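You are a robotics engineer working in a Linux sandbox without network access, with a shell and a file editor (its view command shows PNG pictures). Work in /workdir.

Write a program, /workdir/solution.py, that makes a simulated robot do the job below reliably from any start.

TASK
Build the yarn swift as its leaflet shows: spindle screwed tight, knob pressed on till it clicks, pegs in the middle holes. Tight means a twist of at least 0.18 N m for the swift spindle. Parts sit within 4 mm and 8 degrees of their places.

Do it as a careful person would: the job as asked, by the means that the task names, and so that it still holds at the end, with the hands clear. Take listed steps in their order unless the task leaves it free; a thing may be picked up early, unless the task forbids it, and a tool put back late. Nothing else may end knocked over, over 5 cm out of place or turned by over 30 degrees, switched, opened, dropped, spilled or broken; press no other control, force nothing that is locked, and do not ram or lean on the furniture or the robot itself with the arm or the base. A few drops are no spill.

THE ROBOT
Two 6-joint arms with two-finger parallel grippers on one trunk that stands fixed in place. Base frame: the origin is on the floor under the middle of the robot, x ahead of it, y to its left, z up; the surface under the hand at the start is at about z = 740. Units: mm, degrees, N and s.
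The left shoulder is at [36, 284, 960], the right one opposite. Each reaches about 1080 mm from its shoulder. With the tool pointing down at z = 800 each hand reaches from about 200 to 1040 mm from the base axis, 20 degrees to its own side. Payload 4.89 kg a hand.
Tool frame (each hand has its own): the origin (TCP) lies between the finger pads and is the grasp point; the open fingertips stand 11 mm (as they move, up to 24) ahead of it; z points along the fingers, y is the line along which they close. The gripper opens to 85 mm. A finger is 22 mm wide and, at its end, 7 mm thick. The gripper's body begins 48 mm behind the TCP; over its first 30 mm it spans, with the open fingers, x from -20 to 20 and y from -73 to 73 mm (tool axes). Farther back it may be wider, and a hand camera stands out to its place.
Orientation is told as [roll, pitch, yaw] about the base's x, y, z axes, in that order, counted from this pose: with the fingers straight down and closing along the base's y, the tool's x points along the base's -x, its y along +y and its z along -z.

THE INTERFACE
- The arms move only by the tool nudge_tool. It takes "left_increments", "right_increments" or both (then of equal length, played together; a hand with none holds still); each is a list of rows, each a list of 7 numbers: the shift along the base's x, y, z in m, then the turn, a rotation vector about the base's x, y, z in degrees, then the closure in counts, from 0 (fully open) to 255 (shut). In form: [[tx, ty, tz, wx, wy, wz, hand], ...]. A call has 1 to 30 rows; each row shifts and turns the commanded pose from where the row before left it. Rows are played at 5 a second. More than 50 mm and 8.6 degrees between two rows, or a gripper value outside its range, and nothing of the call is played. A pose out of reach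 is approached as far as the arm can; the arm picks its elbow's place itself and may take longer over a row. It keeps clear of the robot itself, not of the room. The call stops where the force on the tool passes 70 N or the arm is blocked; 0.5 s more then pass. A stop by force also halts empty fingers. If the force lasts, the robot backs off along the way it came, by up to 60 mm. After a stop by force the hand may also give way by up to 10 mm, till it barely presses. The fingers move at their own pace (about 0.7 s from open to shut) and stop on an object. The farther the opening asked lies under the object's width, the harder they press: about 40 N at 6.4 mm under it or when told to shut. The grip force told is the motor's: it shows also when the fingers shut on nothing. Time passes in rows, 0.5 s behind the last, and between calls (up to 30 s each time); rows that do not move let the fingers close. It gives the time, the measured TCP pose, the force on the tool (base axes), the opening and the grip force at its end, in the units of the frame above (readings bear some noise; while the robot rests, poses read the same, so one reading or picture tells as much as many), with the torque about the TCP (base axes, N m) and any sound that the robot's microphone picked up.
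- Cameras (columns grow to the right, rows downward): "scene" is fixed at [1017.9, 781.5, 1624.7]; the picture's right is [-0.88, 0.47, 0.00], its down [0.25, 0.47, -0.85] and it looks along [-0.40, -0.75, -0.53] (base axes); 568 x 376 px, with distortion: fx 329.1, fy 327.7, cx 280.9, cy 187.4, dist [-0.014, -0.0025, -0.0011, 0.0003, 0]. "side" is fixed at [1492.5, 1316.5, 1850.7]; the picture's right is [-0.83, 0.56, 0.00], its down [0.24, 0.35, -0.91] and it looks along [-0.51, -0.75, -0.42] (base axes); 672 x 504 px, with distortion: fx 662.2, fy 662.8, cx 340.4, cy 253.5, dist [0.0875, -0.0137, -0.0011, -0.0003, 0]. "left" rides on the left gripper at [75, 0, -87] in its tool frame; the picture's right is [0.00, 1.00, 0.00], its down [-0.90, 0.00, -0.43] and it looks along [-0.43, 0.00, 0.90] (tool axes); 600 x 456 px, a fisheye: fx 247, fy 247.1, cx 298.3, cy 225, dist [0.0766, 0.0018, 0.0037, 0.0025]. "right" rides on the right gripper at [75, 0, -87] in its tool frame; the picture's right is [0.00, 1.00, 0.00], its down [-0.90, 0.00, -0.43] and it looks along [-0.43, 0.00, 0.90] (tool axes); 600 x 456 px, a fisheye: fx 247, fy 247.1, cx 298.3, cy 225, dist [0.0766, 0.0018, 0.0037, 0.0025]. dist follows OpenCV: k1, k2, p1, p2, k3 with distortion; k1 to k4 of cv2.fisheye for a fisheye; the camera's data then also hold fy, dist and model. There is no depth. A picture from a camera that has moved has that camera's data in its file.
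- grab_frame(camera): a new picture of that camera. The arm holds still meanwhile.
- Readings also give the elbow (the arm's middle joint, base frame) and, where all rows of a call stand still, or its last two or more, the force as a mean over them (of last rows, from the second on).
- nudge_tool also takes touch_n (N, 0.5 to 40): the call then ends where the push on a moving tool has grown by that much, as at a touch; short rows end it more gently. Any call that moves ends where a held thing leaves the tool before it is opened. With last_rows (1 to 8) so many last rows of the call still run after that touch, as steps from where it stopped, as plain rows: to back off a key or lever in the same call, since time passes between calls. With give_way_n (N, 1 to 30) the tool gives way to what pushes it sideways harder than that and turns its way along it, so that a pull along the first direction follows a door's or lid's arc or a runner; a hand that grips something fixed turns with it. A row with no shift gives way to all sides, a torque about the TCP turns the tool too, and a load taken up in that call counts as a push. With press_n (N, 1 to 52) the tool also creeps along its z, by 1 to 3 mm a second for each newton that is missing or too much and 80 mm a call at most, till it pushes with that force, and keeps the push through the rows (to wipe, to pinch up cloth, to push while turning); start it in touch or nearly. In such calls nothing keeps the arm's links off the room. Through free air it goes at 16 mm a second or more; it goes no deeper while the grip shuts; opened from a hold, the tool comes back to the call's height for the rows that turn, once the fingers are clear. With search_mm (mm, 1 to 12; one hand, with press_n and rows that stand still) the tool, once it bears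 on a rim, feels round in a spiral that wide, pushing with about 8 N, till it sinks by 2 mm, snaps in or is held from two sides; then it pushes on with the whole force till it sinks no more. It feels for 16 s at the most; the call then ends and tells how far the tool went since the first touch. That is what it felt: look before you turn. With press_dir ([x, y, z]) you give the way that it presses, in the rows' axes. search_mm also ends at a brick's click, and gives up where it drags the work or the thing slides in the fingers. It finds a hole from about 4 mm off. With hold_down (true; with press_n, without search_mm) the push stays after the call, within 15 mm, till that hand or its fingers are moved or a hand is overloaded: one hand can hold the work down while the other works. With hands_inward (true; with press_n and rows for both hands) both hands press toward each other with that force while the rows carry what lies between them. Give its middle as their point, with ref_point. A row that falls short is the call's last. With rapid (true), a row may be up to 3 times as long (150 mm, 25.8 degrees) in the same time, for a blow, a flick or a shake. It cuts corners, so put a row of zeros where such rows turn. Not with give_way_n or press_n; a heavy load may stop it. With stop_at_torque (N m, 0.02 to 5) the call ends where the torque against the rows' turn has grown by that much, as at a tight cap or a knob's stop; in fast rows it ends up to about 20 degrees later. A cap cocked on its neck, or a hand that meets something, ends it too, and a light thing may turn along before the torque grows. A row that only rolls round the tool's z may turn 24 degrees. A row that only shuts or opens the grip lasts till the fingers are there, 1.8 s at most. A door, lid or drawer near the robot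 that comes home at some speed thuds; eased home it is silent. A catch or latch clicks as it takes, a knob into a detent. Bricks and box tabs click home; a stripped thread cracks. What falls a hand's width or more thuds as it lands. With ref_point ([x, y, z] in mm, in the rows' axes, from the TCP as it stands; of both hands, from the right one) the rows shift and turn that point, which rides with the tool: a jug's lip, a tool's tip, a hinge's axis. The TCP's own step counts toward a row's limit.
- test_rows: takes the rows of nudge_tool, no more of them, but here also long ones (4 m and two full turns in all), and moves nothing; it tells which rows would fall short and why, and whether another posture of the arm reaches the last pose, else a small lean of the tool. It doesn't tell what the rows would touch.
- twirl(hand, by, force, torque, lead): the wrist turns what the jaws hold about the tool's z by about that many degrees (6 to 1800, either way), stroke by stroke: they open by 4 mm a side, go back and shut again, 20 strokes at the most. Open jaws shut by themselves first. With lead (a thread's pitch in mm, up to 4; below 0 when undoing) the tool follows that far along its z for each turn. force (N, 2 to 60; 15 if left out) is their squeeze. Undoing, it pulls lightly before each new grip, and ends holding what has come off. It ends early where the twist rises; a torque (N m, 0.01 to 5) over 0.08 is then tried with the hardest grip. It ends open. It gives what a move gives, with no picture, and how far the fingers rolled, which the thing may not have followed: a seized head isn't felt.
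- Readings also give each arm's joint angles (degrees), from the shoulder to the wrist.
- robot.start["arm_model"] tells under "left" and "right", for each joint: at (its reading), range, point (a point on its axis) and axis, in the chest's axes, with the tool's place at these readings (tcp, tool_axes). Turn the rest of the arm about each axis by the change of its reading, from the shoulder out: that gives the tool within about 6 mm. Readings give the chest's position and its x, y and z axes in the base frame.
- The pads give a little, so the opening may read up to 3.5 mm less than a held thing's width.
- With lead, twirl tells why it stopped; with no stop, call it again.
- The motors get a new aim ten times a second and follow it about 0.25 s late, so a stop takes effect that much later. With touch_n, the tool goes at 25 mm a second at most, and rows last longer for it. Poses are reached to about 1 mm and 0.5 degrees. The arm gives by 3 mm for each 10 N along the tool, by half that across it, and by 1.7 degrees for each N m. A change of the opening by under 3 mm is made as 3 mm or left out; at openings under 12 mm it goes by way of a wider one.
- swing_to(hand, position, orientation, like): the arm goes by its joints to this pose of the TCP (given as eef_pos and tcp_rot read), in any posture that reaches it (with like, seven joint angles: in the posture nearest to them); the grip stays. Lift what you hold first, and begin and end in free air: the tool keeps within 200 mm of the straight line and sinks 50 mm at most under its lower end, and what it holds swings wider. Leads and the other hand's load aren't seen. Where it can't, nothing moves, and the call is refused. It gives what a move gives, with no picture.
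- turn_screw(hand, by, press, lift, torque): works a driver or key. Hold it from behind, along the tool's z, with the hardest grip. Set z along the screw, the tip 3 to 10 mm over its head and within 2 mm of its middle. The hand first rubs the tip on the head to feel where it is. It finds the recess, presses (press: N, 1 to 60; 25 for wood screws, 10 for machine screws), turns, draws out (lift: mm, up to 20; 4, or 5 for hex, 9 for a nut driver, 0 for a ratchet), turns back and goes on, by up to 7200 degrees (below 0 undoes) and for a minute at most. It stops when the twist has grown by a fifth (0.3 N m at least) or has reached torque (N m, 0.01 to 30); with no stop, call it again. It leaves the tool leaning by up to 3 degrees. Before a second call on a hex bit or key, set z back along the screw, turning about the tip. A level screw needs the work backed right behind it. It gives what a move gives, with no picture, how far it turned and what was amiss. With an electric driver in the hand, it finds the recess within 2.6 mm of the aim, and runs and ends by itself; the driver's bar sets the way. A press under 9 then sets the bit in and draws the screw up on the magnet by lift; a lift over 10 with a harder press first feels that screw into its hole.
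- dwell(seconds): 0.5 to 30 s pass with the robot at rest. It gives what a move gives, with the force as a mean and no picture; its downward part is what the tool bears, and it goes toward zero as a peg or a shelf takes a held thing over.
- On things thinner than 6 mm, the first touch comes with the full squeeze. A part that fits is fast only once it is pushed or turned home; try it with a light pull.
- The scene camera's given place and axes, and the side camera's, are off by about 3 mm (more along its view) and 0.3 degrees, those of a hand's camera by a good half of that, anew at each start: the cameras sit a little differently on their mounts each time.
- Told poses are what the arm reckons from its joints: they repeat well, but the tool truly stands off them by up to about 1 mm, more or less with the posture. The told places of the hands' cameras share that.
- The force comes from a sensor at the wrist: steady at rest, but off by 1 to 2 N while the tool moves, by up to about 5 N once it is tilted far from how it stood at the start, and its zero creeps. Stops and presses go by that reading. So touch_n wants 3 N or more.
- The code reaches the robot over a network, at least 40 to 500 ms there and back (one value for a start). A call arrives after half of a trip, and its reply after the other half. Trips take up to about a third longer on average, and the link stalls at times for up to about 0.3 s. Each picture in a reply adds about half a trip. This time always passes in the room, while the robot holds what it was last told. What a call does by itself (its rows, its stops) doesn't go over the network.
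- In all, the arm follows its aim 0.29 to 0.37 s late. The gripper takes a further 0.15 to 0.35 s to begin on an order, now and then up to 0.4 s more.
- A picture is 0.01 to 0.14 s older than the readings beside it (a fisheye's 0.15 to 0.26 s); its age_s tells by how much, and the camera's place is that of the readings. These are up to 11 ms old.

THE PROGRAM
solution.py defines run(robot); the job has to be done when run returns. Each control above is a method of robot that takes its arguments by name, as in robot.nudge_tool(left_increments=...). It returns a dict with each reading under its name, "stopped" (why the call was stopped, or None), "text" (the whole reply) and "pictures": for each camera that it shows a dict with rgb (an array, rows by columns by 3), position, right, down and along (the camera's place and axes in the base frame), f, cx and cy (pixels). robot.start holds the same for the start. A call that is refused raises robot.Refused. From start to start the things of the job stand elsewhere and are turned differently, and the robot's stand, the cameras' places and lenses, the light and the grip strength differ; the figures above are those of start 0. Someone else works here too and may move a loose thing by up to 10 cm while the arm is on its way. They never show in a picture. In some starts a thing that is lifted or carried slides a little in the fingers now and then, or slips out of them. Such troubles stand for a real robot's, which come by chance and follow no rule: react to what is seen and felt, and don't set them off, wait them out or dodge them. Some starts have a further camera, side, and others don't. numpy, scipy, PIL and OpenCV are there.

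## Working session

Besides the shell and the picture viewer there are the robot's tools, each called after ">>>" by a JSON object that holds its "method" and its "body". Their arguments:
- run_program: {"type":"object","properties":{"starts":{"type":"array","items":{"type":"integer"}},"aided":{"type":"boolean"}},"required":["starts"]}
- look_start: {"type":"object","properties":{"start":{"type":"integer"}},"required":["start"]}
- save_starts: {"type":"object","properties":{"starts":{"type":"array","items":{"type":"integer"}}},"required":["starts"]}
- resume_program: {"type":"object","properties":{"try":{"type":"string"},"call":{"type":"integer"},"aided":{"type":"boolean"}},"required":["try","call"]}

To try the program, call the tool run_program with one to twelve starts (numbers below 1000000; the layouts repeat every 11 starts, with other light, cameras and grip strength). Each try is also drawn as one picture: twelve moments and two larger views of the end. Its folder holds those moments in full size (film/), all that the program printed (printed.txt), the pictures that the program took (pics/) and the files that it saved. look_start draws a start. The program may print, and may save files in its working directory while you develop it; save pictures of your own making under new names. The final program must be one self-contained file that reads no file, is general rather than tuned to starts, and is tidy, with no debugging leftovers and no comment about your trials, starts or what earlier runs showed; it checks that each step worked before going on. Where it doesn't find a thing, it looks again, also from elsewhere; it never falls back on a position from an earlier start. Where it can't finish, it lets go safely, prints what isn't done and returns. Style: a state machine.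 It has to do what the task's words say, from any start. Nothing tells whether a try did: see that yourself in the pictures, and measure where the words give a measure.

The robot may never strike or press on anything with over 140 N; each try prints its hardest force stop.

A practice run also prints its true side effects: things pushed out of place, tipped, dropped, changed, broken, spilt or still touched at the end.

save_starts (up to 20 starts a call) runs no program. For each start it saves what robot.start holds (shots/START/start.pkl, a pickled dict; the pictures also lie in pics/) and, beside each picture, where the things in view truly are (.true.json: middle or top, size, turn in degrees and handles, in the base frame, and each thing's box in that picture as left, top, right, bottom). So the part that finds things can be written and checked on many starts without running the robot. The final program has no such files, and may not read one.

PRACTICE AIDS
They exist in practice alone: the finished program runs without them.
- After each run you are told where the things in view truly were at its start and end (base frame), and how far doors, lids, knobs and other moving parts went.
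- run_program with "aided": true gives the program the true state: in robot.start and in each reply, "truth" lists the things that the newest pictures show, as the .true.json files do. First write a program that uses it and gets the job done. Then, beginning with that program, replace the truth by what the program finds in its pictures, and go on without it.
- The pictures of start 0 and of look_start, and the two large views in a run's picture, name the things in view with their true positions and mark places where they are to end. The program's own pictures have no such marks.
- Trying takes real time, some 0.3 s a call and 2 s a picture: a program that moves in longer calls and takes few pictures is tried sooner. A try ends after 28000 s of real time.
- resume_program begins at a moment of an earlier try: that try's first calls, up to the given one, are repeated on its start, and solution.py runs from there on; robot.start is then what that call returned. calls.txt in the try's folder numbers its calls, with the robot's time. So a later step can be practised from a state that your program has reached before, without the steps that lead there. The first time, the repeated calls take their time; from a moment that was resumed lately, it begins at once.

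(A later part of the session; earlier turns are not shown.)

```bash
cd /workdir && sed -n 1,250p src/p4.py
```

```text
# ---------------------------------------------------------------- planning

# A part at `source` is held by the tool at `pose`, where it is `width` wide; the jaws open `spare` wider for that.
Grip = collections.namedtuple('Grip', 'cost source pose width spare', defaults=(0,))
# If the `target` is the part's place in the swift, `step` is true, and it sits there on a `point` of a `host`.
Move = collections.namedtuple('Move', 'grip target step host point', defaults=(False, None, None))
# The shut fingers press on a bar with the tool at `pose` and draw it along.
Drag = collections.namedtuple('Drag', 'pose shift')
# The swift's arms are turned about its spindle.
Turning = collections.namedtuple('Turning', 'grip angle')
HOVER = 35.0
LET_GO = 11.0


def grip_at(cost, source, point, R, width, depth):
    """The grip with given tool axes whose fingertips reach some depth past a point, or as far as the table allows."""
    tip = fingertip(width)
    pose = Pose(point - (tip - depth) * R[:, 2], R)
    return Grip(cost, source, pose.raised(max(0, TABLE + 1.9 - pose.out(pads(width, tip).corners)[:, 2].min())), width)


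def bar_grips(bar, for_fitting):
    """Ways to hold a bar. One that lies on a wrong face is taken high up, so that it can be tipped over."""
    kind, pose, usual = bar.kind, bar.pose, bar.as_usual > 0.7
    if for_fitting and not usual:
        return
    level = max((pose.R @ turn([roll, 0, 0]) for roll in (0, 90, 180, 270)), key=lambda R: R[2, 2])
    length, half_width, half_height = np.abs(level.T @ pose.R) @ kind.shape.half
    offsets = [(40, 0)] if for_fitting else [(40, 0), (80, 4), (length - 17, 8)]
    for (offset, cost), end, away, lean in itertools.product(offsets, (0, 180), (0, 180), (0, 15, 30, 42, -15, -30)):
        yield grip_at(cost + abs(lean) / 4 + away / 20, pose, pose.p + offset * level @ towards(end),
                      level @ about_z(end) @ tool(away, (-lean, 0)), 2 * half_width, kind.depth if usual else 8 - half_height)


def round_grips(part, for_fitting):
    """Ways to hold a round part. Those for fitting let it be pressed into place."""
    kind = part.kind
    poses = [part.pose] + ([part.pose @ Pose(R=FLIPPED)] if kind in (WASHER, ROLLER) else [])
    for pose in (p for p in poses if len(poses) == 1 or tilt(p.R[:, 2]) < 110):
        slant, way = tilt(pose.R[:, 2]), heading(-pose.R[:, 2])
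        if slant < 20 or slant > 160:
            tools = [(abs(lean) / 2, tool(yaw, lean * towards(yaw)))
                     for yaw, lean in itertools.product(range(0, 360, 15), (0, 20, -20, 42, -42))]
        else:
            leans = [(slant - 35, 0), (slant - 45, 4), (slant - 28, 4)] if for_fitting else [(0, 0), (25, 6), (-25, 6)]
            tools = [(cost, tool(way + flip, lean * towards(way))) for lean, cost in leans for flip in (0, 180) if lean < 65]
        for cost, R in tools:
            yield grip_at(cost, pose, pose.out([0, 0, kind.hold]), R, kind.width, kind.depth)
    if not for_fitting and 50 < tilt(part.pose.R[:, 2]) < 130:
        yield from makeshift_grips(part)


def makeshift_grips(part):
    """Further ways to hold a round part that lies in a tight spot: anywhere along its length, or by its two ends."""
    pose, shape = part.pose, part.shape
    bottom, top = shape.profile[[0, -1], 1]
    holds = [(8 + abs(z) / 4, z, width, 0) for z, width in shape.holds()] + [(10, (bottom + top) / 2, top - bottom, 90)]
    for (cost, z, width, across), lean, flip in itertools.product(holds, (0, 25, -25, 42, -42), (0, 180)):
        way = heading(pose.R[:, 2]) + across
        for depth in (8, 3.5) if lean == 0 else (8,):
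            yield grip_at(cost + abs(lean) / 4 + 8 - depth, pose, pose.out([0, 0, z]),
                          tool(way + flip, lean * towards(way)), width, depth)


def lays(part):
    """Axes with which a part may be put down, and how far above the table. A bar on a wrong face is let fall tilted."""
    kind, R = part.kind, part.pose.R
    if not kind.round:
        roll = 90 * round(heading([R[2, 2], R[2, 1]]) / 90)
        tips, drop = ([0], 0) if part.as_usual > 0.7 else ([50, -50], 4) if part.as_usual > -0.7 else ([65, -65], 21)
        turns = [about_z(part.pose.yaw + a) @ turn([roll + tip, 0, 0]) for a in range(-90, 90, 10) for tip in tips]
        return [axes for axes in turns if Thing(kind, Pose(R=axes)).as_usual > part.as_usual - 0.01], drop
    if tilt(R[:, 2]) < 20 or (tilt(R[:, 2]) > 160 and kind is not KNOB):
        return [stood_up(R) if tilt(R[:, 2]) < 20 else FLIPPED], 0
    level = about_z(heading(R[:, 2])) @ turn([0, 90 - tilt(R[:, 2]), 0]) @ about_z(-heading(R[:, 2])) @ R
    return [about_z(a) @ level for a in range(-180, 180, 30)], 0


def misfit(thing, place):
    """How far a thing is from a place, where 1 stands for 4 mm or 8 degrees."""
    turning = turn_of(thing.pose.R @ place.R.T)
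    if thing.kind.round:
        turning = turning - place.R[:, 2] * (turning @ place.R[:, 2])
    return max(norm(thing.pose.p - place.p) / 4, norm(turning) / 8)


def spokes(site, length, angles):
    """Points along lines that run out from a site at some angles."""
    return np.concatenate([site.p + np.arange(length, -1, -8)[:, None] * towards(site.yaw + a) for a in angles])


def feet_lines(site, angles=(0, 90, 180, 270)):
    return spokes(site, 112, angles)


def arm_lines(site):
    return spokes(site, 130, (45, 135, 225, 315))


def berth(kind):
    """How far a loose part must keep from the middle lines of the swift's feet and of its arms."""
    return 26 if kind.round else 21, 35 if kind in (KNOB, ROLLER, PEG) else 0


def steps_besides(parts):
    kinds = list(STEPS)
    for part in parts:
        kinds.remove(part.kind)
    return kinds


class Scene:
    """What is known of the table: the loose parts, the things that stay put, and the swift as far as it is built."""

    def __init__(self):
        self.loose, self.fixtures, self.built = [], [], []
        self.clutter, self.inland, self.site = np.zeros((0, 3)), None, None
        self.tried_grips, self.missed_at, self.felt_home = [], [], None

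    @property
    def things(self):
        return self.fixtures + self.built + self.loose

    @property
    def to_do(self):
        return steps_besides(self.built)

    @property
    def missing(self):
        return steps_besides(self.built + self.loose)

    @property
    def spinning(self):
        return [thing for thing in self.built if thing.kind in SPINNING]

    @property
    def skew(self):
        """How far the arms are turned from midway between the feet."""
        return wrap(self.fitted(LOWER_ARM).pose.yaw - self.site.yaw - 45, 90)

    def without(self, *left_out):
        return [thing for thing in self.things if thing not in left_out]

    def space(self, *left_out):
        return Space(self.without(*left_out), self.clutter)

    def fitted(self, kind):
        return next((thing for thing in self.built if thing.kind is kind), None)

    def in_block(self, thing):
        return thing.kind is PEG and tilt(thing.pose.R[:, 2]) < 20 and thing.pose.p[2] > TABLE + 20

    def afloat(self, thing):
        return thing.skin[:, 2].min() - (HOLE_FLOOR if self.in_block(thing) else TABLE)

    def roller_on(self, peg):
        return [t for t in self.built if (peg.kind, t.kind) == (PEG, ROLLER) and norm(t.pose.p - peg.pose.p) < 40]

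    def neighbour(self, part):
        """The nearest loose part, if it is near enough to keep the fingers from this one."""
        gaps = {t: t.distance(part.skin).min() for t in self.loose if t is not part and not self.in_block(t)}
        return min((t for t in gaps if gaps[t] < 45), key=gaps.get, default=None)

    def detect(self, views):
        """Find all things afresh."""
        top = Map(views).table_top()
        if top.sum() < 10000:
            return
        before, bars, upset = self.fixtures, [t for t in self.loose if not t.kind.round], self.site is not None
        self.inland, self.loose = Map.spacing(Map.XY[~top]) - Map.spacing(Map.XY[top]), []
        leaflets = search(Map(views, top), [LEAFLET], []) or [t for t in before if t.kind is LEAFLET]
        self.fixtures, plan = list(leaflets), Map(views, top & (Map.spacing(*[t.skin for t in leaflets]) > 9), leaflets)
        if self.built and not self.locate_swift(views):
            self.search_swift(plan)
        exposed = [t for t in self.built if t.kind in (PEG, ROLLER) and not self.roller_on(t)]
        self.notice_unseated(views, [t for t in exposed if Evidence(views, t, self.things).votes < 0])
        self.notice_seated(views)
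        self.loose += pick_out(views, bars, self.missing, self.things)
        self.loose += search(plan, [kind for kind in self.missing if not kind.round], self.things, TABLE, upset)
        self.fixtures += search(plan, [BLOCK], self.things) or [t for t in before if t.kind is BLOCK]
        pegs = [Thing(PEG, t.pose @ hole) for t in self.fixtures if t.kind is BLOCK for hole in BLOCK_HOLES]
        self.loose += pick_out(views, pegs, self.missing, self.things)
        self.loose += search(plan, self.missing, self.things)
        plan = Map(views, plan.area, self.things)
        for level in (0, 22, 40, 60) if upset else ():
            self.loose += search(plan, self.missing, self.things, TABLE + level, upset)
        self.clutter = Map(views, top, self.things).clutter(70 if leaflets else 280)

    def refit(self, views, thing, weights=None, reaches=COARSE):
        """Fit a thing to the views, if they bear it out. Gives the evidence."""
        before, others = thing.pose, self.without(thing)
        if weights is None and abs(self.afloat(thing)) < 4:
            thing.pose = before.raised(-self.afloat(thing))
        fit(views, [(thing, resting(thing) if weights is None else weights)], others, reaches)
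        evidence = Evidence(views, thing, others)
        if not evidence.good:
            thing.pose = before
        return evidence

    def review(self, view):
        """Bring the things near the camera up to date. One that has left its place is a setback, once for each place."""
        for thing in self.loose + self.fixtures:
            distance = norm(thing.pose.p - view.camera.p)
            if thing.kind is not LEAFLET and distance < 450:
                evidence = Evidence([view], thing, self.things)
                if evidence.shown > 0.6 and distance < 330 and self.refit([view], thing).good:
                    continue
                if evidence.shown > 0.4 and evidence.bare > 0.4 and all(norm(thing.pose.p - p) > 6 for p in self.missed_at):
                    self.missed_at.append(thing.pose.p)
                    raise Setback(f'the {thing.kind.name} is no longer where it was')

    def refit_piece(self, views, members, starts, weights, enough):
        """Fit parts as one piece, trying poses of the first until enough edges match. Tells if the views bear it out."""
        first, others, tries = members[0].pose, self.without(*members), []
        shape = Group(members, first)
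        for start in starts:
            piece = Thing(SWIFT, start, shape)
            fit(views, [(piece, weights)], others)
            evidence = Evidence(views, piece, others)
            tries.append((evidence.good, evidence.votes, piece.pose))
            if evidence.good and evidence.edges > enough:
                break
        good, _, pose = max(tries, key=lambda entry: entry[:2])
        for thing in members if good else ():
            thing.pose = pose @ first.inv() @ thing.pose
        return good

    def locate_swift(self, views):
        """Fit the swift to the views: its standing half, its spinning half, then each arm within the play of their joint.

        Tells if the views bear out the upper of the halves.
        """
        standing, good = [thing for thing in self.built if thing.kind not in SPINNING], False
        for members, z, rocking in ((standing, SEATS[UPPER_FOOT].z, 0.01), (self.spinning, SEATS[LOWER_ARM].z, 1)):
            if members:
                level = Pose([*members[0].pose.p[:2], z], about_z(members[0].pose.yaw))
                starts = [level.spun(spin) for spin in sorted(range(-42, 43, 6), key=abs)]
                good = self.refit_piece(views, members, starts, spread((4, 4, 0.2), (rocking, rocking, 4)), 0.55)
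        for arm in self.spinning[:2] if good and len(self.spinning) > 1 else ():
            members = [arm] + [thing for thing in self.spinning[2:] if abs(arm.pose.into(thing.pose.p)[1]) < 20]
            starts = [arm.pose.spun(spin) for spin in (0, 1.5, -1.5)]
            self.refit_piece(views, members, starts, spread((0.7, 0.7, 0.2), (0.5, 0.5, 1.5)), 0.75)
        self.site = Pose([*self.built[0].pose.p[:2], TABLE], about_z(self.built[0].pose.yaw))
        return good

    def seated(self, views, part, host, point):
        """Tell whether the views show a part in a seat. If so, the part is put there."""
        before, part.pose = part.pose, self.seat(part.kind, host, point, part.pose.R)
```

```bash
cd /workdir && sed -n 250,490p src/p4.py
```

```text
        before, part.pose = part.pose, self.seat(part.kind, host, point, part.pose.R)
        seat, play = part.pose, 0.01 if part.kind in (LOWER_FOOT, UPPER_FOOT) else 1
        evidence = self.refit(views, part, spread((2, 2, 0.3 * play), (play, play, 2)))
        if not evidence.good or evidence.colour < 0.35 or misfit(part, seat) > 0.8:
            part.pose = before
        return part.pose is not before

    def notice_seated(self, views):
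        """Find the part that is due if it is in its seat after all. A bar that merely fell there must be set anew."""
        for kind in self.to_do[:1] if self.built else ():
            for (host, point), yaw in itertools.product(self.free_seats(kind), (45, 135)):
                part = Thing(kind, self.site.spun(yaw))
                if self.seated(views, part, host, point):
                    (self.built if kind.round or kind is self.felt_home else self.loose).append(part)
                    return

    def notice_unseated(self, views, parts):
        """Count out those of some fitted parts that the views do not show in their seats. Gives them."""
        gone = []
        for part in parts:
            host, point = min(self.seats(part.kind), key=lambda seat: norm(seat[0].pose.out(seat[1]) - part.pose.p))
            if not self.seated(views, part, host, point):
                gone += [part] + self.roller_on(part)
        self.built = [thing for thing in self.built if thing not in gone]
        return gone

    def search_swift(self, plan):
        """Look for the swift where it is no longer in its place."""
        places = [thing.pose for thing in self.built]
        for pose in plan.candidates(LOWER_FOOT, UPRIGHT, TABLE, self.fixtures, 4) + [places[0]]:
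            for thing, place in zip(self.built, places):
                thing.pose = pose @ places[0].inv() @ place
            if self.locate_swift(plan.views):
                return

    def choose_site(self):
        """Pick the place and turn for the swift that has room, is in reach, and has the fewest parts in its way."""
        centres = Map.XY[::4, ::4].reshape(-1, 2)
        foot = next(t for t in self.loose if t.kind is LOWER_FOOT)
        centres = np.r_[[foot.pose.p[:2]], centres]
        centres = centres[(norm(centres - SHOULDER[:2]) < 830) & (self.inland[Map.cells(centres)] > 70)]
        standing = Map.spacing(self.clutter, *[t.skin for t in self.fixtures])
        tall = Map.spacing(self.clutter, *[t.skin for t in self.things if t.kind is LEAFLET or self.in_block(t)])
        parts = [(t, Map.spacing(t.skin)) for t in self.loose if t.kind is not LOWER_FOOT and not self.in_block(t)]
        best = []
        for spin in range(-90, 90, 5):
            site = Pose(R=about_z(foot.pose.yaw + spin))
            lower, feet, arms = (Map.cells(centres[:, None] + X[:, :2])
                                 for X in (feet_lines(site, (0, 180)), feet_lines(site), arm_lines(site)))
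            margin = np.min([standing[feet].min(1) - 17, tall[arms].min(1) - 18, self.inland[feet].min(1) - 6], 0)
            effort = 0.02 * norm(centres - foot.pose.p[:2]) + 0.01 * abs(spin)
            cost = effort + 4 * (effort > 0) + np.maximum(0, 200 - self.inland[Map.cells(centres)]) / 10
            for thing, spacing in parts:
                from_feet, from_arms = berth(thing.kind)
                room = spacing[lower if thing.kind is UPPER_FOOT else feet].min(1) - from_feet
                if thing.kind.round:
                    room = np.minimum(room, spacing[arms].min(1) - from_arms if from_arms else room)
                    cost += np.where(room < 4, 14, np.maximum(0, 14 - room) / 2)
                else:
                    margin = np.minimum(margin, room + 4)
            far = norm(centres[:, None] + spokes(site, 90, (45, 135, 225, 315))[:, :2] - SHOULDER[:2]).max(1)
            cost += np.maximum(0, 24 - margin) ** 2 / 8 + np.maximum(0, far - 850) ** 2 / 80 + 1000 * (margin < 4)
            best += [(cost[i], Pose([*centres[i], TABLE], site.R)) for i in np.argsort(cost)[:1]]
        cost, self.site = min(best, key=lambda pair: pair[0], default=(1000, None))
        if cost >= 1000:
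            raise Setback('there is no room to build the swift')

    def in_the_way(self, thing):
        if self.in_block(thing) or thing.kind is LOWER_FOOT:
            return False
        if thing.skin[:, 2].max() > TABLE + 62:
            return True
        spacing, (from_feet, from_arms) = Map.spacing(thing.skin), berth(thing.kind)
        feet = feet_lines(self.site, (0, 180)) if thing.kind is UPPER_FOOT else feet_lines(self.site)
        return (self.fitted(UPPER_FOOT) is None and spacing[Map.cells(feet)].min() < from_feet - 2
                or self.fitted(UPPER_ARM) is None and spacing[Map.cells(arm_lines(self.site))].min() < from_arms)

    def seat(self, kind, host, point, R):
        """The pose of a part on its host, with its axes as near to R as the seat allows."""
        if host is None:
            p, yaw, period = self.site.p + kind.shape.half[2] * UP, self.site.yaw, 180
        else:
            p = vec(*host.pose.out(point)[:2], SEATS[kind].z)
            yaw, period = (self.site.yaw + 45, 90) if kind is LOWER_ARM else (host.pose.yaw + 90, 180)
        if kind.round:
            return Pose(p, stood_up(R))
        return Pose(p, about_z(heading(R[:, 0]) + wrap(yaw - heading(R[:, 0]), period)) @ kind.rests[0])

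    def seats(self, kind):
        """The hosts and their points on which a kind of part can sit."""
        if kind not in SEATS:
            return [(None, None)]
        return [(host, point) for host in self.built if host.kind in SEATS[kind].hosts for point in SEATS[kind].points]

    def free_seats(self, kind):
        taken = [thing.pose.p for thing in self.built if thing.kind is kind]
        return [(host, point) for host, point in self.seats(kind)
                if all(norm((p - host.pose.out(point))[:2]) > 20 for p in taken)]

    def usable_grips(self, part, space, for_fitting, roll):
        """The grips that have room, cheapest first."""
        usable = []
        for grip in (round_grips if part.kind.round else bar_grips)(part, for_fitting):
            posture = Posture(grip.pose)
            for spare, cost in ((16, 0), (8, 6)) if posture.spare > 4 else ():
                room = space.access(grip.pose, grip.width, spare, HOVER)
                if room > 0:
                    cost += grip.cost + 1.5 * (Space.PLENTY - room) + max(0, 25 - posture.spare) / 3
                    cost += abs(posture.roll - roll) / 90 + abs(posture.roll) / 60
                    cost += 8 * sum(apart(grip.pose, pose) < 30 for pose in self.tried_grips)
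                    usable.append(grip._replace(cost=cost, spare=spare))
                    break
        return sorted(usable, key=lambda grip: grip.cost)

    def plan(self, part, roll):
        """Take a part to its seat if it is due and can be gripped for that; else get it to a better place, or give None."""
        due = part.kind is self.to_do[0]
        return (due and (self.plan_fitting(part, roll) or self.plan_uncovering(part, roll, self.plan_fitting))
                or self.plan_shift(part, roll, 10) or self.plan_shift(part, roll, 40) or self.plan_drag(part)
                or self.plan_shift(part, roll) or self.plan_uncovering(part, roll, self.plan_shift))

    def plan_fitting(self, part, roll):
        """The best move that takes a part straight to a seat, or None."""
        kind, space, least, best = part.kind, self.space(part), math.inf, None
        rise = (SEATS[kind].lead if kind in SEATS else 0) + 14
        seats = [(host, point, self.space(part, host) if kind in (SPINDLE, WASHER) else space)
                 for host, point in self.free_seats(kind)]
        for grip in self.usable_grips(part, space, True, roll)[:12]:
            if grip.cost >= least or (kind.round and tilt(grip.source.R[:, 2]) > 135):
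                continue
            grip_roll = Posture(grip.pose).roll
            for (host, point, around), spin in itertools.product(seats, range(0, 360, 15 if kind.round else 90)):
                target = self.seat(kind, host, point, about_z(spin) @ grip.source.R)
                there = target @ grip.source.inv() @ grip.pose
                posture = Posture(there)
                cost = grip.cost + abs(posture.roll - grip_roll) / 60 + max(0, 40 - posture.spare) / 4
                if cost < least:
                    room = around.access(there, grip.width, LET_GO, rise)
                    cost += (Space.PLENTY - room) / 2
                    if room > 0 and cost < least:
                        least, best = cost, Move(grip, target, True, host, point)
        return best

    def spots(self, part):
        """Free places on the table for a part, best first."""
        kind, R, (turns, drop) = part.kind, part.pose.R, lays(part)
        spacing = Map.spacing(self.clutter, *[t.skin for t in self.without(part)])
        from_feet, from_arms = berth(kind)
        spacing = np.minimum(spacing, Map.spacing(feet_lines(self.site)) - from_feet + 8)
        spacing = np.minimum(spacing, Map.spacing(arm_lines(self.site)) - from_arms + 8) if from_arms else spacing
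        centres = Map.XY[::6, ::6].reshape(-1, 2)
        centres = centres[(norm(centres - SHOULDER[:2]) < 960) & (self.inland[Map.cells(centres)] > 45)]
        spots = []
        for axes in turns:
            skin = kind.shape.skin @ axes.T
            cells = Map.cells(centres[:, None] + skin[::5, :2])
            room = spacing[cells].min(1)
            cost = norm(centres - part.pose.p[:2]) / 15 + norm(turn_of(axes @ R.T)) / 20 + np.maximum(0, 34 - room) / 1.5
            cost += np.maximum(0, norm(centres - SHOULDER[:2]) - 860) / 6 + np.maximum(0, 40 - self.inland[cells].min(1)) / 8
            spots += [(cost[i], (*centres[i], TABLE + drop - skin[:, 2].min()), axes) for i in np.flatnonzero(room > 13)]
        return [Pose(p, axes) for _, p, axes in sorted(spots, key=lambda spot: spot[0])[:400]]

    def plan_shift(self, part, roll, limit=None):
        """The best move that puts a part on a free spot, or None.

        With a limit, there must be a grip for fitting it from that spot which costs less.
        """
        kind, space = part.kind, self.space(part)
        options = self.usable_grips(part, space, False, roll)
        for spot in self.spots(part) if options else ():
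            if limit and not any(grip.cost < limit for grip in self.usable_grips(Thing(kind, spot), space, True, roll)):
                continue
            spins = sorted(range(-180, 180, 30), key=abs) if tilt(spot.R[:, 2]) < 20 and kind.round else [0]
            for grip, spin in itertools.product(options[:40], spins):
                shift = spot.spun(spin) @ part.pose.inv()
                if space.access((shift @ grip.pose).raised(0.5), grip.width, LET_GO, HOVER) > 3:
                    return Move(grip, shift @ grip.source)
        return None

    def plan_drag(self, bar):
        """A drag that draws a far bar in by its nearer end, or None."""
        if bar.kind.round:
            return None
        ends = [bar.pose.out([side * (bar.shape.half[0] - 14), 0, 0]) for side in (-1, 1)]
        point = min(ends, key=lambda p: norm(p - SHOULDER)) + bar.shape.half[2] * UP
        space, way = self.space(bar), outward(point)
        free = Map.spacing(self.clutter, *[t.skin for t in self.without(bar)])
        pull = max([0] + [d for d in range(15, 76, 10) if free[Map.cells(point - np.arange(d + 1)[:, None] * way)].min() > 24])
        for lean, twist in itertools.product((20, 30, 40, 47), (0, 160, -160)) if pull else ():
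            R = tool(heading(way) + twist, lean * way)
            tips = pads(0, fingertip(0)).corners @ R.T
            pose = Pose(point - tips[tips[:, 2] < tips[:, 2].min() + 3].mean(0), R)
            if all(space.access(pose.moved(-d * way), 0, 0, 20) > 0 for d in (0, pull / 2, pull)):
                return Drag(pose, -pull * way)
        return None

    def spin_arms(self, angle):
        for thing in self.spinning:
            thing.pose = thing.pose.spun(angle, self.site.p)

    def plan_turning(self, angle):
        """The best way to turn the arms by an angle, by a roller or else by an arm, or None."""
        hub, arc = self.site.p, np.linspace(0, angle, 2 + int(abs(angle) / 6))[1:]
        beside, around = Space(self.fixtures + self.loose, self.clutter), self.space(*self.spinning)
        if any(beside.clearance(thing.shape, thing.pose.spun(a, hub)) < 2 for thing in self.spinning for a in arc):
            return None
        options = [(grip.cost + 20 * (thing.kind is not ROLLER), grip) for thing in self.spinning if thing.kind is not PEG
                   for grip in self.usable_grips(thing, self.space(thing), False, 0)[:4]]
        for _, grip in sorted(options, key=lambda option: option[0]):
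            if all(around.access(grip.pose.spun(a, hub), grip.width, LET_GO, HOVER) > 0 for a in arc):
                return Turning(grip, angle)
        return None

    def plan_uncovering(self, part, roll, planner):
        """A turn of the arms after which a planner finds a move for a part that they keep the hand from, or None."""
        if self.fitted(UPPER_ARM) is None:
            return None
        near = norm((part.pose.p - self.site.p)[:2]) < 190
        for angle in [-self.skew] * int(abs(self.skew) > 8) + [22, -22, 45, -45] * int(near):
            self.spin_arms(angle)
            move = planner(part, roll)
            self.spin_arms(-angle)
            turning = move and self.plan_turning(angle)
            if turning:
                return turning
        return None

    def viewpoint(self, point, distance, yaw):
        """A tool pose from which the camera sees a point from above, turned as near to a yaw as may be, or None."""
        space, screens = self.space(), [t for t in self.fixtures if t.kind is LEAFLET]
        twists = (0, 45, -45, 90, -90, 135, -135, 180)
        for margin, back, lean, twist in itertools.product((25, 0), (0, 50, 100), (0, 15, 30, 45), twists):
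            R = tool(yaw + twist, lean * outward(point))
            eye = point - (distance + back) * R @ vec(-0.25, 0, 0.97)
            pose = Pose(eye - R @ CAMERA, R)
            hidden = any(t.shape.hides(t.pose.into([point]), t.pose.into(eye), margin)[0] for t in screens)
            if pose.p[2] > TABLE + 135 and not hidden and Posture(pose).spare > 12 and space.room(pose, OPEN) > 10:
                return pose
        return None
```

```bash
cd /workdir && sed -n 1,240p src/p5.py
```

```text
# ---------------------------------------------------------------- the job

PARKED = vec(450, -620, 1200)
SURVEY = [(440, 130, 0), (440, -130, 0), (680, -100, 0), (860, -70, 25), (900, 130, 20), (700, 130, 0)]  # x, y, lean
SURVEY_HEIGHT, TRAVEL_HEIGHT = TABLE + 320, TABLE + 160
TIGHT = 0.18  # N m
PATIENCE = 14  # setbacks and side moves that one step may take


class Job:
    """The state machine. Each state is a method that gives the next state, or raises a Setback."""

    def __init__(self, robot):
        self.robot, self.hand, self.scene = robot, Hand(robot, 'left'), Scene()
        self.views, self.twists, self.focus = [], [], None
        self.part = self.move = self.held = None
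        self.calibrated = self.checked = False
        self.surveys = self.progress = self.efforts = self.tries = self.screwed = self.presses = 0

    def run(self):
        state = self.park
        while state is not None:
            try:
                state = state()
            except (Setback, ValueError) as setback:
                print(f'Setback: {setback}.')
                self.efforts += 1
                state = self.recover if self.efforts < PATIENCE + 3 else None
        self.report()

    def report(self):
        undone = [f'the {kind.name} is not fitted' for kind in dict.fromkeys(self.scene.to_do)]
        undone += ['the spindle is not tight'] * (not self.tight) + ['the knob has not clicked'] * (not self.clicked)
        undone += ['the finished swift has not passed its check'] * (not undone and not self.checked)
        print(f'Not done: {"; ".join(undone)}.' if undone else 'The yarn swift is built.')

    # ---- helpers

    @property
    def tight(self):
        """The twist is read three times in a row. Where the jaws keep slipping, a smaller margin has to do."""
        best = max((np.mean(self.twists[i - 3:i]) for i in range(3, len(self.twists) + 1)), default=0)
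        return best > TIGHT * (1.8 if len(self.twists) < 30 else 1.3)

    @property
    def clicked(self):
        """The knob snaps as it goes home, and pops if an arm levers it off again."""
        sounds = [sound for sound in self.hand.sounds if sound in ('snap', 'click', 'pop')]
        return self.scene.fitted(KNOB) is not None and sounds[-1:] not in ([], ['pop'])

    @property
    def holding(self):
        return self.held is not None and self.hand.holds(self.move.grip.width)

    @property
    def lead(self):
        """How far the held part slides down into its place."""
        kind = self.part.kind
        sinks = kind in SEATS and (self.move.step or (kind.round and self.move.target.p[2] > TABLE + 24))
        return SEATS[kind].lead if sinks else 0

    def travel(self, goal):
        hand = self.hand
        if self.held is None:
            hand.go(*self.scene.space().route(hand.aim, goal, hand.gap, None, TRAVEL_HEIGHT))
        else:
            hand.go(*self.scene.space(self.part).route(hand.aim, goal, hand.gap, Thing(self.part.kind, self.held)), step=15)

    def look_from(self, pose):
        self.travel(pose)
        if self.hand.closure:
            self.hand.open_to(OPEN)
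        return self.hand.look()

    def look_at(self, point, distance, yaw):
        pose = self.scene.viewpoint(point, distance, yaw)
        if pose is None:
            raise Setback('there is no place to look from')
        return self.look_from(pose)

    def find_swift(self, *views):
        if self.scene.built and not self.scene.locate_swift(views):
            raise Setback('the swift is not seen where it stood')

    def find_part(self, view):
        if not self.scene.refit([view], self.part).good:
            raise Setback(f'the {self.part.kind.name} is not seen where it lay')

    def find_held(self, view):
        """Measure how the part sits in the jaws. It can only have slid between the pads or swung about them."""
        part, tool_pose = self.part, self.hand.pose
        part.pose = expected = tool_pose @ self.held

        def slide(pose):
            return 2 * norm(pose.p - expected.p) + 4 * norm(turn_of(pose.R @ expected.R.T))

        evidence = self.scene.refit([view], part, spread((1, 0.5, 0.15), (0.3, 0.3, 0.5), tool_pose.R), FINE)
        if not evidence.good or evidence.edges < 0.55 or norm(part.pose.p - expected.p) > 0.8:
            tries = [(evidence, part.pose)]
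            for sunk, swung in itertools.product((0, 4, 8), (0, 5, -5, 12, -12, 24, -24, 38, -38)):
                part.pose = (tool_pose @ Pose(R=turn([0, swung, 0])) @ self.held).raised(-sunk)
                tries.append((self.scene.refit([view], part, spread((4, 0.5, 4), (0.5, 6, 1), tool_pose.R)), part.pose))
            evidence, part.pose = max(tries, key=lambda pair: (pair[0].good, pair[0].votes - slide(pair[1])))
        if not evidence.good:
            part.pose = expected
            raise Setback(f'the {part.kind.name} is not seen in the jaws')
        self.held = tool_pose.inv() @ part.pose

    def swung(self):
        """Tell whether the held part has swung in the jaws, away from the upright."""
        self.find_held(self.hand.look())
        return tilt(self.part.pose.R[:, 2]) > 9

    def take_hold(self, kind, pose, width):
        """From above a tool pose, go down to it and shut the jaws."""
        hand = self.hand
        hand.settle(pose.raised(HOVER - 8))
        blocked = hand.feel_down(pose.p[2], touch=6) and hand.pose.p[2] > pose.p[2] + 1.5
        if not blocked:
            hand.settle(pose)
            hand.open_to(0)
        if not hand.holds(width):
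            raise Setback(f'the hand {"met something on its way to" if blocked else "did not get hold of"} the {kind.name}')

    def let_go(self, rise):
        """Open and rise. If one finger is under the part, draw it out first."""
        hand, self.held = self.hand, None
        hand.open_to(hand.gap + LET_GO)
        clear = hand.aim.moved(-20 * hand.aim.R[:, 2] * (abs(hand.aim.R[2, 1]) > 0.6))
        hand.go(clear, clear.raised(rise), step=15)

    # ---- states: finding things

    def park(self):
        other = Hand(self.robot, 'right')
        for hand in (other, self.hand):
            hand.go(hand.aim.raised(max(0, TABLE + 380 - hand.aim.p[2])))
        other.go(Pose(PARKED, other.aim.R))
        return self.survey

    def survey(self):
        yaw = (0, -60, 60)[self.surveys % 3]
        self.surveys += 1
        self.views = [self.look_from(Pose((x, y, SURVEY_HEIGHT), tool(yaw, (lean, 0)))) for x, y, lean in SURVEY]
        self.scene.detect(self.views)
        if not self.calibrated and any(not thing.kind.round for thing in self.scene.loose):
            return self.calibrate
        return self.look_closer if self.scene.missing else self.choose

    def look_closer(self):
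        """Parts are missing: look from two more sides at the last places of work and at what covers the table."""
        scene = self.scene
        if scene.inland is None:
            raise Setback('the table is not seen')
        covered = scene.clutter[(scene.clutter[:, 2] < TABLE + 20) & (norm(scene.clutter - SHOULDER) < 1100)]
        places, visited = [p for p in (self.focus, scene.site and scene.site.p) if p is not None], []
        for place in places + sorted(covered, key=lambda p: norm(p - SHOULDER)):
            if len(visited) < 3 and all(norm(place - p) > 150 for p in visited) and scene.viewpoint(place, 280, 0):
                self.views += [self.look_at(place, 280, yaw) for yaw in (-90, 90)]
                visited.append(place)
        scene.detect(self.views)
        return self.choose if self.calibrated else self.calibrate

    def calibrate(self):
        """Learn how the camera sits on the hand, from views of the same things with the hand turned."""
        scene, hand = self.scene, self.hand
        bars = [thing for thing in scene.loose if not thing.kind.round]
        if not bars:
            raise Setback('neither a foot nor an arm is to be seen')
        bar = min(bars, key=lambda thing: norm(thing.pose.p - SHOULDER))
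        views = [self.look_at(bar.pose.p, 220, yaw) for yaw in (0, 110, -110)]
        near = [t for t in scene.things if t.kind is not LEAFLET and norm(t.pose.p - bar.pose.p) < 200]
        for thing in near:
            thing.pose = thing.pose.raised(-scene.afloat(thing))
        guesses = [(thing, resting(thing, sag=0.02)) for thing in near]
        fit(views, guesses, scene.without(*near), WIDE, spread((2.5, 2.5, 5), (0.3, 0.3, 0.3)))
        if not all(Evidence([view], bar, scene.things).good for view in views):
            raise Setback(f'the views of the {bar.kind.name} do not agree')
        hand.mount, self.calibrated = views[0].told.inv() @ views[0].camera, True
        for view in self.views:
            view.camera = view.told @ hand.mount
        scene.detect(self.views)
        return self.look_closer if scene.missing else self.choose

    # ---- states: moving one part

    def choose(self):
        """Decide what comes next: finishing the last step, clearing the site, or the next part of the leaflet."""
        scene = self.scene
        if len(scene.built) > self.progress:
            self.progress, self.efforts, scene.tried_grips = len(scene.built), 0, []
        if self.efforts >= PATIENCE:
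            return self.leave
        if scene.fitted(SPINDLE) and not self.tight:
            return self.screw
        if scene.fitted(KNOB) and not self.clicked and self.presses < 3:
            return self.press_knob
        if not scene.to_do:
            return self.inspect
        kind = scene.to_do[0]
        parts = [thing for thing in scene.loose if thing.kind is kind]
        if not parts:
            raise Setback(f'the {kind.name} is not to be seen')
        if not scene.built:
            scene.choose_site()
        blocking = [thing for thing in scene.loose if thing.kind is not kind and scene.in_the_way(thing)]
        self.part = min(blocking or parts, key=lambda thing: norm(thing.pose.p - scene.site.p))
        if self.part.kind is LOWER_FOOT and misfit(self.part, scene.seat(kind, None, None, self.part.pose.R)) < 0.3:
            return self.count_in
        return self.examine

    def examine(self):
        self.focus = self.part.pose.p
        view = self.look_at(self.focus, 220 if self.part.kind.round else 270, yaw_and_lean(self.hand.aim.R)[0])
        self.scene.review(view)
        self.find_part(view)
        return self.plan

    def plan(self):
        """Find a way to move the part. If there is none, the loose part next to it has to be moved first."""
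        scene, part = self.scene, self.part
        self.move, self.tries = scene.plan(part, Posture(self.hand.aim).roll), 0
        if isinstance(self.move, Move):
            part.pose = self.move.grip.source
            self.efforts += not self.move.step
            return self.pick
        self.efforts += 1
        if self.move:
            return self.drag if isinstance(self.move, Drag) else self.turn_arms
        self.part = scene.neighbour(part)
        if self.part is None or self.efforts >= PATIENCE:
            raise Setback(f'there is no way to take the {part.kind.name}')
        return self.examine

    def turn_arms(self):
        hand, scene, (grip, angle) = self.hand, self.scene, self.move
        hand.open_to(grip.width + grip.spare)
        self.travel(grip.pose.raised(HOVER))
```

```bash
cd /workdir && sed -n 240,480p src/p5.py
```

```text
        self.travel(grip.pose.raised(HOVER))
        self.take_hold(SWIFT, grip.pose, grip.width)
        hand.play([grip.pose.spun(a, scene.site.p) for a in np.linspace(0, angle, 3 + int(abs(angle) / 1.5))])
        scene.spin_arms(angle)
        self.let_go(45)
        self.find_swift(hand.look())
        return self.choose

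    def drag(self):
        """Draw a bar that lies out of reach nearer, with the shut fingers pressed on its end."""
        hand, (pose, shift) = self.hand, self.move
        hand.open_to(0)
        self.travel(pose.raised(20))
        self.find_part(hand.look())
        if not hand.feel_down(pose.p[2] - 5, touch=3, step=3):
            raise Setback(f'the fingers did not meet the {self.part.kind.name}')
        hand.press(7)
        hand.press(7, path(hand.aim, hand.aim.moved(shift), 6))
        hand.go(hand.aim.raised(25), step=10)
        self.scene.loose.remove(self.part)
        return self.survey

    def pick(self):
        hand, scene, part, grip = self.hand, self.scene, self.part, self.move.grip
        scene.tried_grips.append(grip.pose)
        if part.kind is KNOB:
            hand.sounds = []
        hand.open_to(grip.width + grip.spare)
        self.travel(grip.pose.raised(HOVER))
        view = hand.look()
        scene.review(view)
        self.find_part(view)
        if misfit(part, grip.source) > 1.5:
            self.efforts += 1
            return self.plan
        self.take_hold(part.kind, part.pose @ grip.source.inv() @ grip.pose, grip.width)
        scene.refit([hand.look()], part)
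        self.move, self.held = self.move._replace(grip=grip._replace(source=part.pose)), hand.pose.inv() @ part.pose
        return self.carry

    def carry(self):
        self.travel((self.move.target @ self.held.inv()).raised(self.lead + 12))
        return self.align

    def align(self):
        """Over the target, measure the held part and its seat in one picture."""
        hand, scene, part, move = self.hand, self.scene, self.part, self.move
        if not self.holding:
            raise Setback(f'the {part.kind.name} has slipped out')
        view, self.focus = hand.look(), move.target.p
        self.find_held(view)
        if move.host is not None:
            self.find_swift(view)
            play = 1 if move.host.kind is PEG else 0.3
            evidence = scene.refit([view], move.host, spread((0.5, 0.5, 0.1), (play, play, 0.3)), FINE)
            if move.host.kind is PEG and evidence.votes < -25:
                raise Setback('the peg is not seen under the roller')
            self.move = move._replace(target=scene.seat(part.kind, move.host, move.point, part.pose.R))
        goal = self.move.target @ self.held.inv()
        if norm(turn_of(goal.R @ hand.aim.R.T)) > 3 or norm(goal.raised(self.lead + 12).p - hand.aim.p) > 6:
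            self.tries += 1
            if self.tries > 6:
                raise Setback(f'the {part.kind.name} does not keep still')
            hand.go(goal.raised(self.lead + 12), step=10)
            return self.align
        return self.lower

    def lower(self):
        """Let the part down by touch. If it stops on a rim, feel round for the way in.

        A push on an arm can lever the knob off, so pegs and rollers get a second look before that.
        """
        hand, part = self.hand, self.part
        goal, on_arm = self.move.target @ self.held.inv(), self.move.step and part.kind in (PEG, ROLLER)
        bottom = goal.raised(0 if on_arm else -2)
        above, inside = goal.raised(self.lead + 5), bottom.raised(max(0, self.lead - 3))
        hand.settle(above)
        hand.play(path(above, inside, 1.5) + path(inside, bottom, 4), touch_n=5)
        searched = False
        for _ in range(2 if self.lead else 0):
            if self.holding and hand.pose.p[2] > goal.p[2] + 3:
                hand.feel_down(bottom.p[2], touch=4 if on_arm else 6, step=1.5 if on_arm else 3)
            if self.holding and hand.pose.p[2] > goal.p[2] + 3 and not (on_arm and (searched or self.tries < 2)):
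                hand.press(10, search_mm=3.5)
                searched = True
        if not self.holding:
            raise Setback(f'the {part.kind.name} has slipped out')
        if hand.pose.p[2] < goal.p[2] + 3 and not (on_arm and searched and self.swung()):
            return self.release
        self.tries += 2
        if self.tries > 6:
            raise Setback(f'the {part.kind.name} does not go into its place')
        hand.go(hand.aim.raised(goal.p[2] + self.lead + 12 - hand.aim.p[2]), step=10)
        return self.align

    def release(self):
        """Let go, and see that the part stays where it was put."""
        hand, scene, part, move = self.hand, self.scene, self.part, self.move
        part.pose = move.target
        self.let_go(45)
        if not part.kind.round and part.as_usual < 0.9:
            scene.loose.remove(part)
            return self.survey
        view = hand.look()
        if not move.step:
            self.find_part(view)
            return self.choose
        scene.felt_home = part.kind
        self.find_swift(view)
        if not scene.seated([view], part, move.host, move.point):
            raise Setback(f'the {part.kind.name} is not seen in its place')
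        return self.count_in

    def count_in(self):
        self.scene.loose.remove(self.part)
        self.scene.built.append(self.part)
        return self.choose

    # ---- states: making fast

    def screw(self):
        """Turn the spindle in, stroke by stroke. Pressing down keeps the feet from turning along."""
        hand, scene, spindle = self.hand, self.scene, self.scene.fitted(SPINDLE)
        self.focus, space = spindle.pose.p, scene.space(spindle, scene.fitted(LOWER_FOOT), scene.fitted(UPPER_FOOT))

        def grip(roll):
            hub = max(SCREWED_HOME + 1.5, SEATS[SPINDLE].z - self.screwed / 300)
            pose = Pose([*spindle.pose.p[:2], hub + 19], tool(0))
            return pose.spun(roll - Posture(pose).swing)

        free = itertools.groupby(range(160, -161, -8), lambda roll: space.room(grip(roll), SPINDLE.width, LET_GO) > 0)
        rolls = max((list(group) for is_free, group in free if is_free), key=len, default=[])
        if len(rolls) < 6:
            raise Setback('there is no room to turn the spindle')
        hand.open_to(SPINDLE.width + LET_GO + 5)
        self.travel(grip(rolls[0]).raised(HOVER + 10))
        self.find_swift(hand.look())
        self.take_hold(SPINDLE, grip(rolls[0]), SPINDLE.width)
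        while not self.stroke(rolls[-1]):
            if self.screwed > 3000:
                self.screwed = 1100
                raise Setback('the spindle does not get tight')
            hand.open_to(SPINDLE.width + LET_GO)
            hand.play([grip(roll) for roll in rolls[::-2] + rolls[:1]])
            hand.settle(grip(rolls[0]))
            hand.open_to(0)
            if not hand.holds(SPINDLE.width):
                raise Setback('the hand did not get hold of the spindle')
        spindle.pose = Pose([*spindle.pose.p[:2], SCREWED_HOME], stood_up(spindle.pose.R))
        self.let_go(50)
        self.find_swift(hand.look())
        return self.choose

    def stroke(self, last_roll):
        """Turn the held spindle clockwise until the wrist's roll is used up: fast at first, in small steps at last.

        Tells whether it got tight.
        """
        hand, resisted = self.hand, False
        hand.press(6)
        zero = hand.read('moment')[2]
        while not self.tight:
            roll = Posture(hand.aim).roll
            if roll - last_roll < 4:
                return False
            step, rows = (1.5, 2) if resisted else (23 if self.screwed < 1100 else 5, 30)
            angles = np.linspace(0, roll - last_roll, 1 + math.ceil((roll - last_roll) / step))[1:rows + 1]
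            stopped = hand.press(6, [hand.aim.spun(-angle) for angle in angles], stop_at_torque=1 if resisted else 0.12)
            self.screwed += roll - Posture(hand.aim).roll
            twist = hand.read('moment')[2] - zero
            if resisted:
                self.twists.append(twist)
            resisted = bool(stopped) or twist > 0.08
        return True

    def press_knob(self):
        """Press on the knob with the shut fingers, harder and harder, until it clicks."""
        hand, scene, knob = self.hand, self.scene, self.scene.fitted(KNOB)
        self.focus, space = knob.pose.p, scene.space(knob)
        height = (KNOB.shape.profile[-1, 1] + fingertip(0)) * UP
        turns = [tool(yaw_and_lean(hand.aim.R)[0] + twist) for twist in sorted(range(-180, 180, 30), key=abs)]
        R = next((R for R in turns if space.access(Pose(knob.pose.p + height, R), 0, 0, 20) > 0), None)
        if R is None:
            raise Setback('there is no room to press the knob')
        if hand.aim.p[2] < knob.pose.p[2] + height[2] + 10:
            hand.go(hand.aim.raised(30))
        hand.open_to(0)
        self.travel(Pose(knob.pose.p + height, R).raised(20))
        self.find_swift(hand.look())
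        hand.settle(Pose(knob.pose.p + height, R).raised(6))
        hand.feel_down(hand.aim.p[2] - 10, step=2)
        for force in (20, 27, 34, 40, 46, 52, 52):
            if not self.clicked:
                hand.press(force)
        self.presses = 0 if self.clicked else self.presses + 1
        hand.go(hand.aim.raised(40), step=10)
        return self.choose

    # ---- states: ending

    def inspect(self):
        """Look the swift over from three sides. Its arms are to stand midway between the feet, as in the leaflet."""
        scene = self.scene
        self.focus = scene.site.p + 70 * UP
        views = [self.look_at(self.focus, 280, yaw) for yaw in (-110, 0, 110)]
        self.find_swift(*views)
        for part in scene.notice_unseated(views, [thing for thing in scene.built if thing.kind in (PEG, ROLLER)]):
            raise Setback(f'a {part.kind.name} is not seen in its place')
        self.move = abs(scene.skew) > 3 and scene.plan_turning(-scene.skew)
        if self.move:
            self.efforts += 1
            return self.turn_arms
        self.checked = abs(scene.skew) < 6
        return self.leave

    def recover(self):
        """Get the hand free: put back what it holds, or else set it down where it is."""
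        hand, part = self.hand, self.part
        if self.holding:
            if self.move.target is not self.move.grip.source:
                self.move, self.tries = Move(self.move.grip, self.move.grip.source), 0
                return self.carry
            hand.feel_down(hand.aim.p[2] - (hand.pose @ self.held).out(part.shape.skin)[:, 2].min() + TABLE - 3)
        if self.held is not None:
            self.focus = vec(*(hand.pose @ self.held).p[:2], TABLE)
        if hand.closure == 255 and hand.gap > 5:
            self.let_go(0)
        self.held, self.scene.loose = None, [thing for thing in self.scene.loose if thing is not part]
        return self.survey if self.efforts < PATIENCE else self.leave

    def leave(self):
        self.travel(Pose((*SURVEY[0][:2], SURVEY_HEIGHT), tool(0)))


def run(robot):
    Job(robot).run()
```

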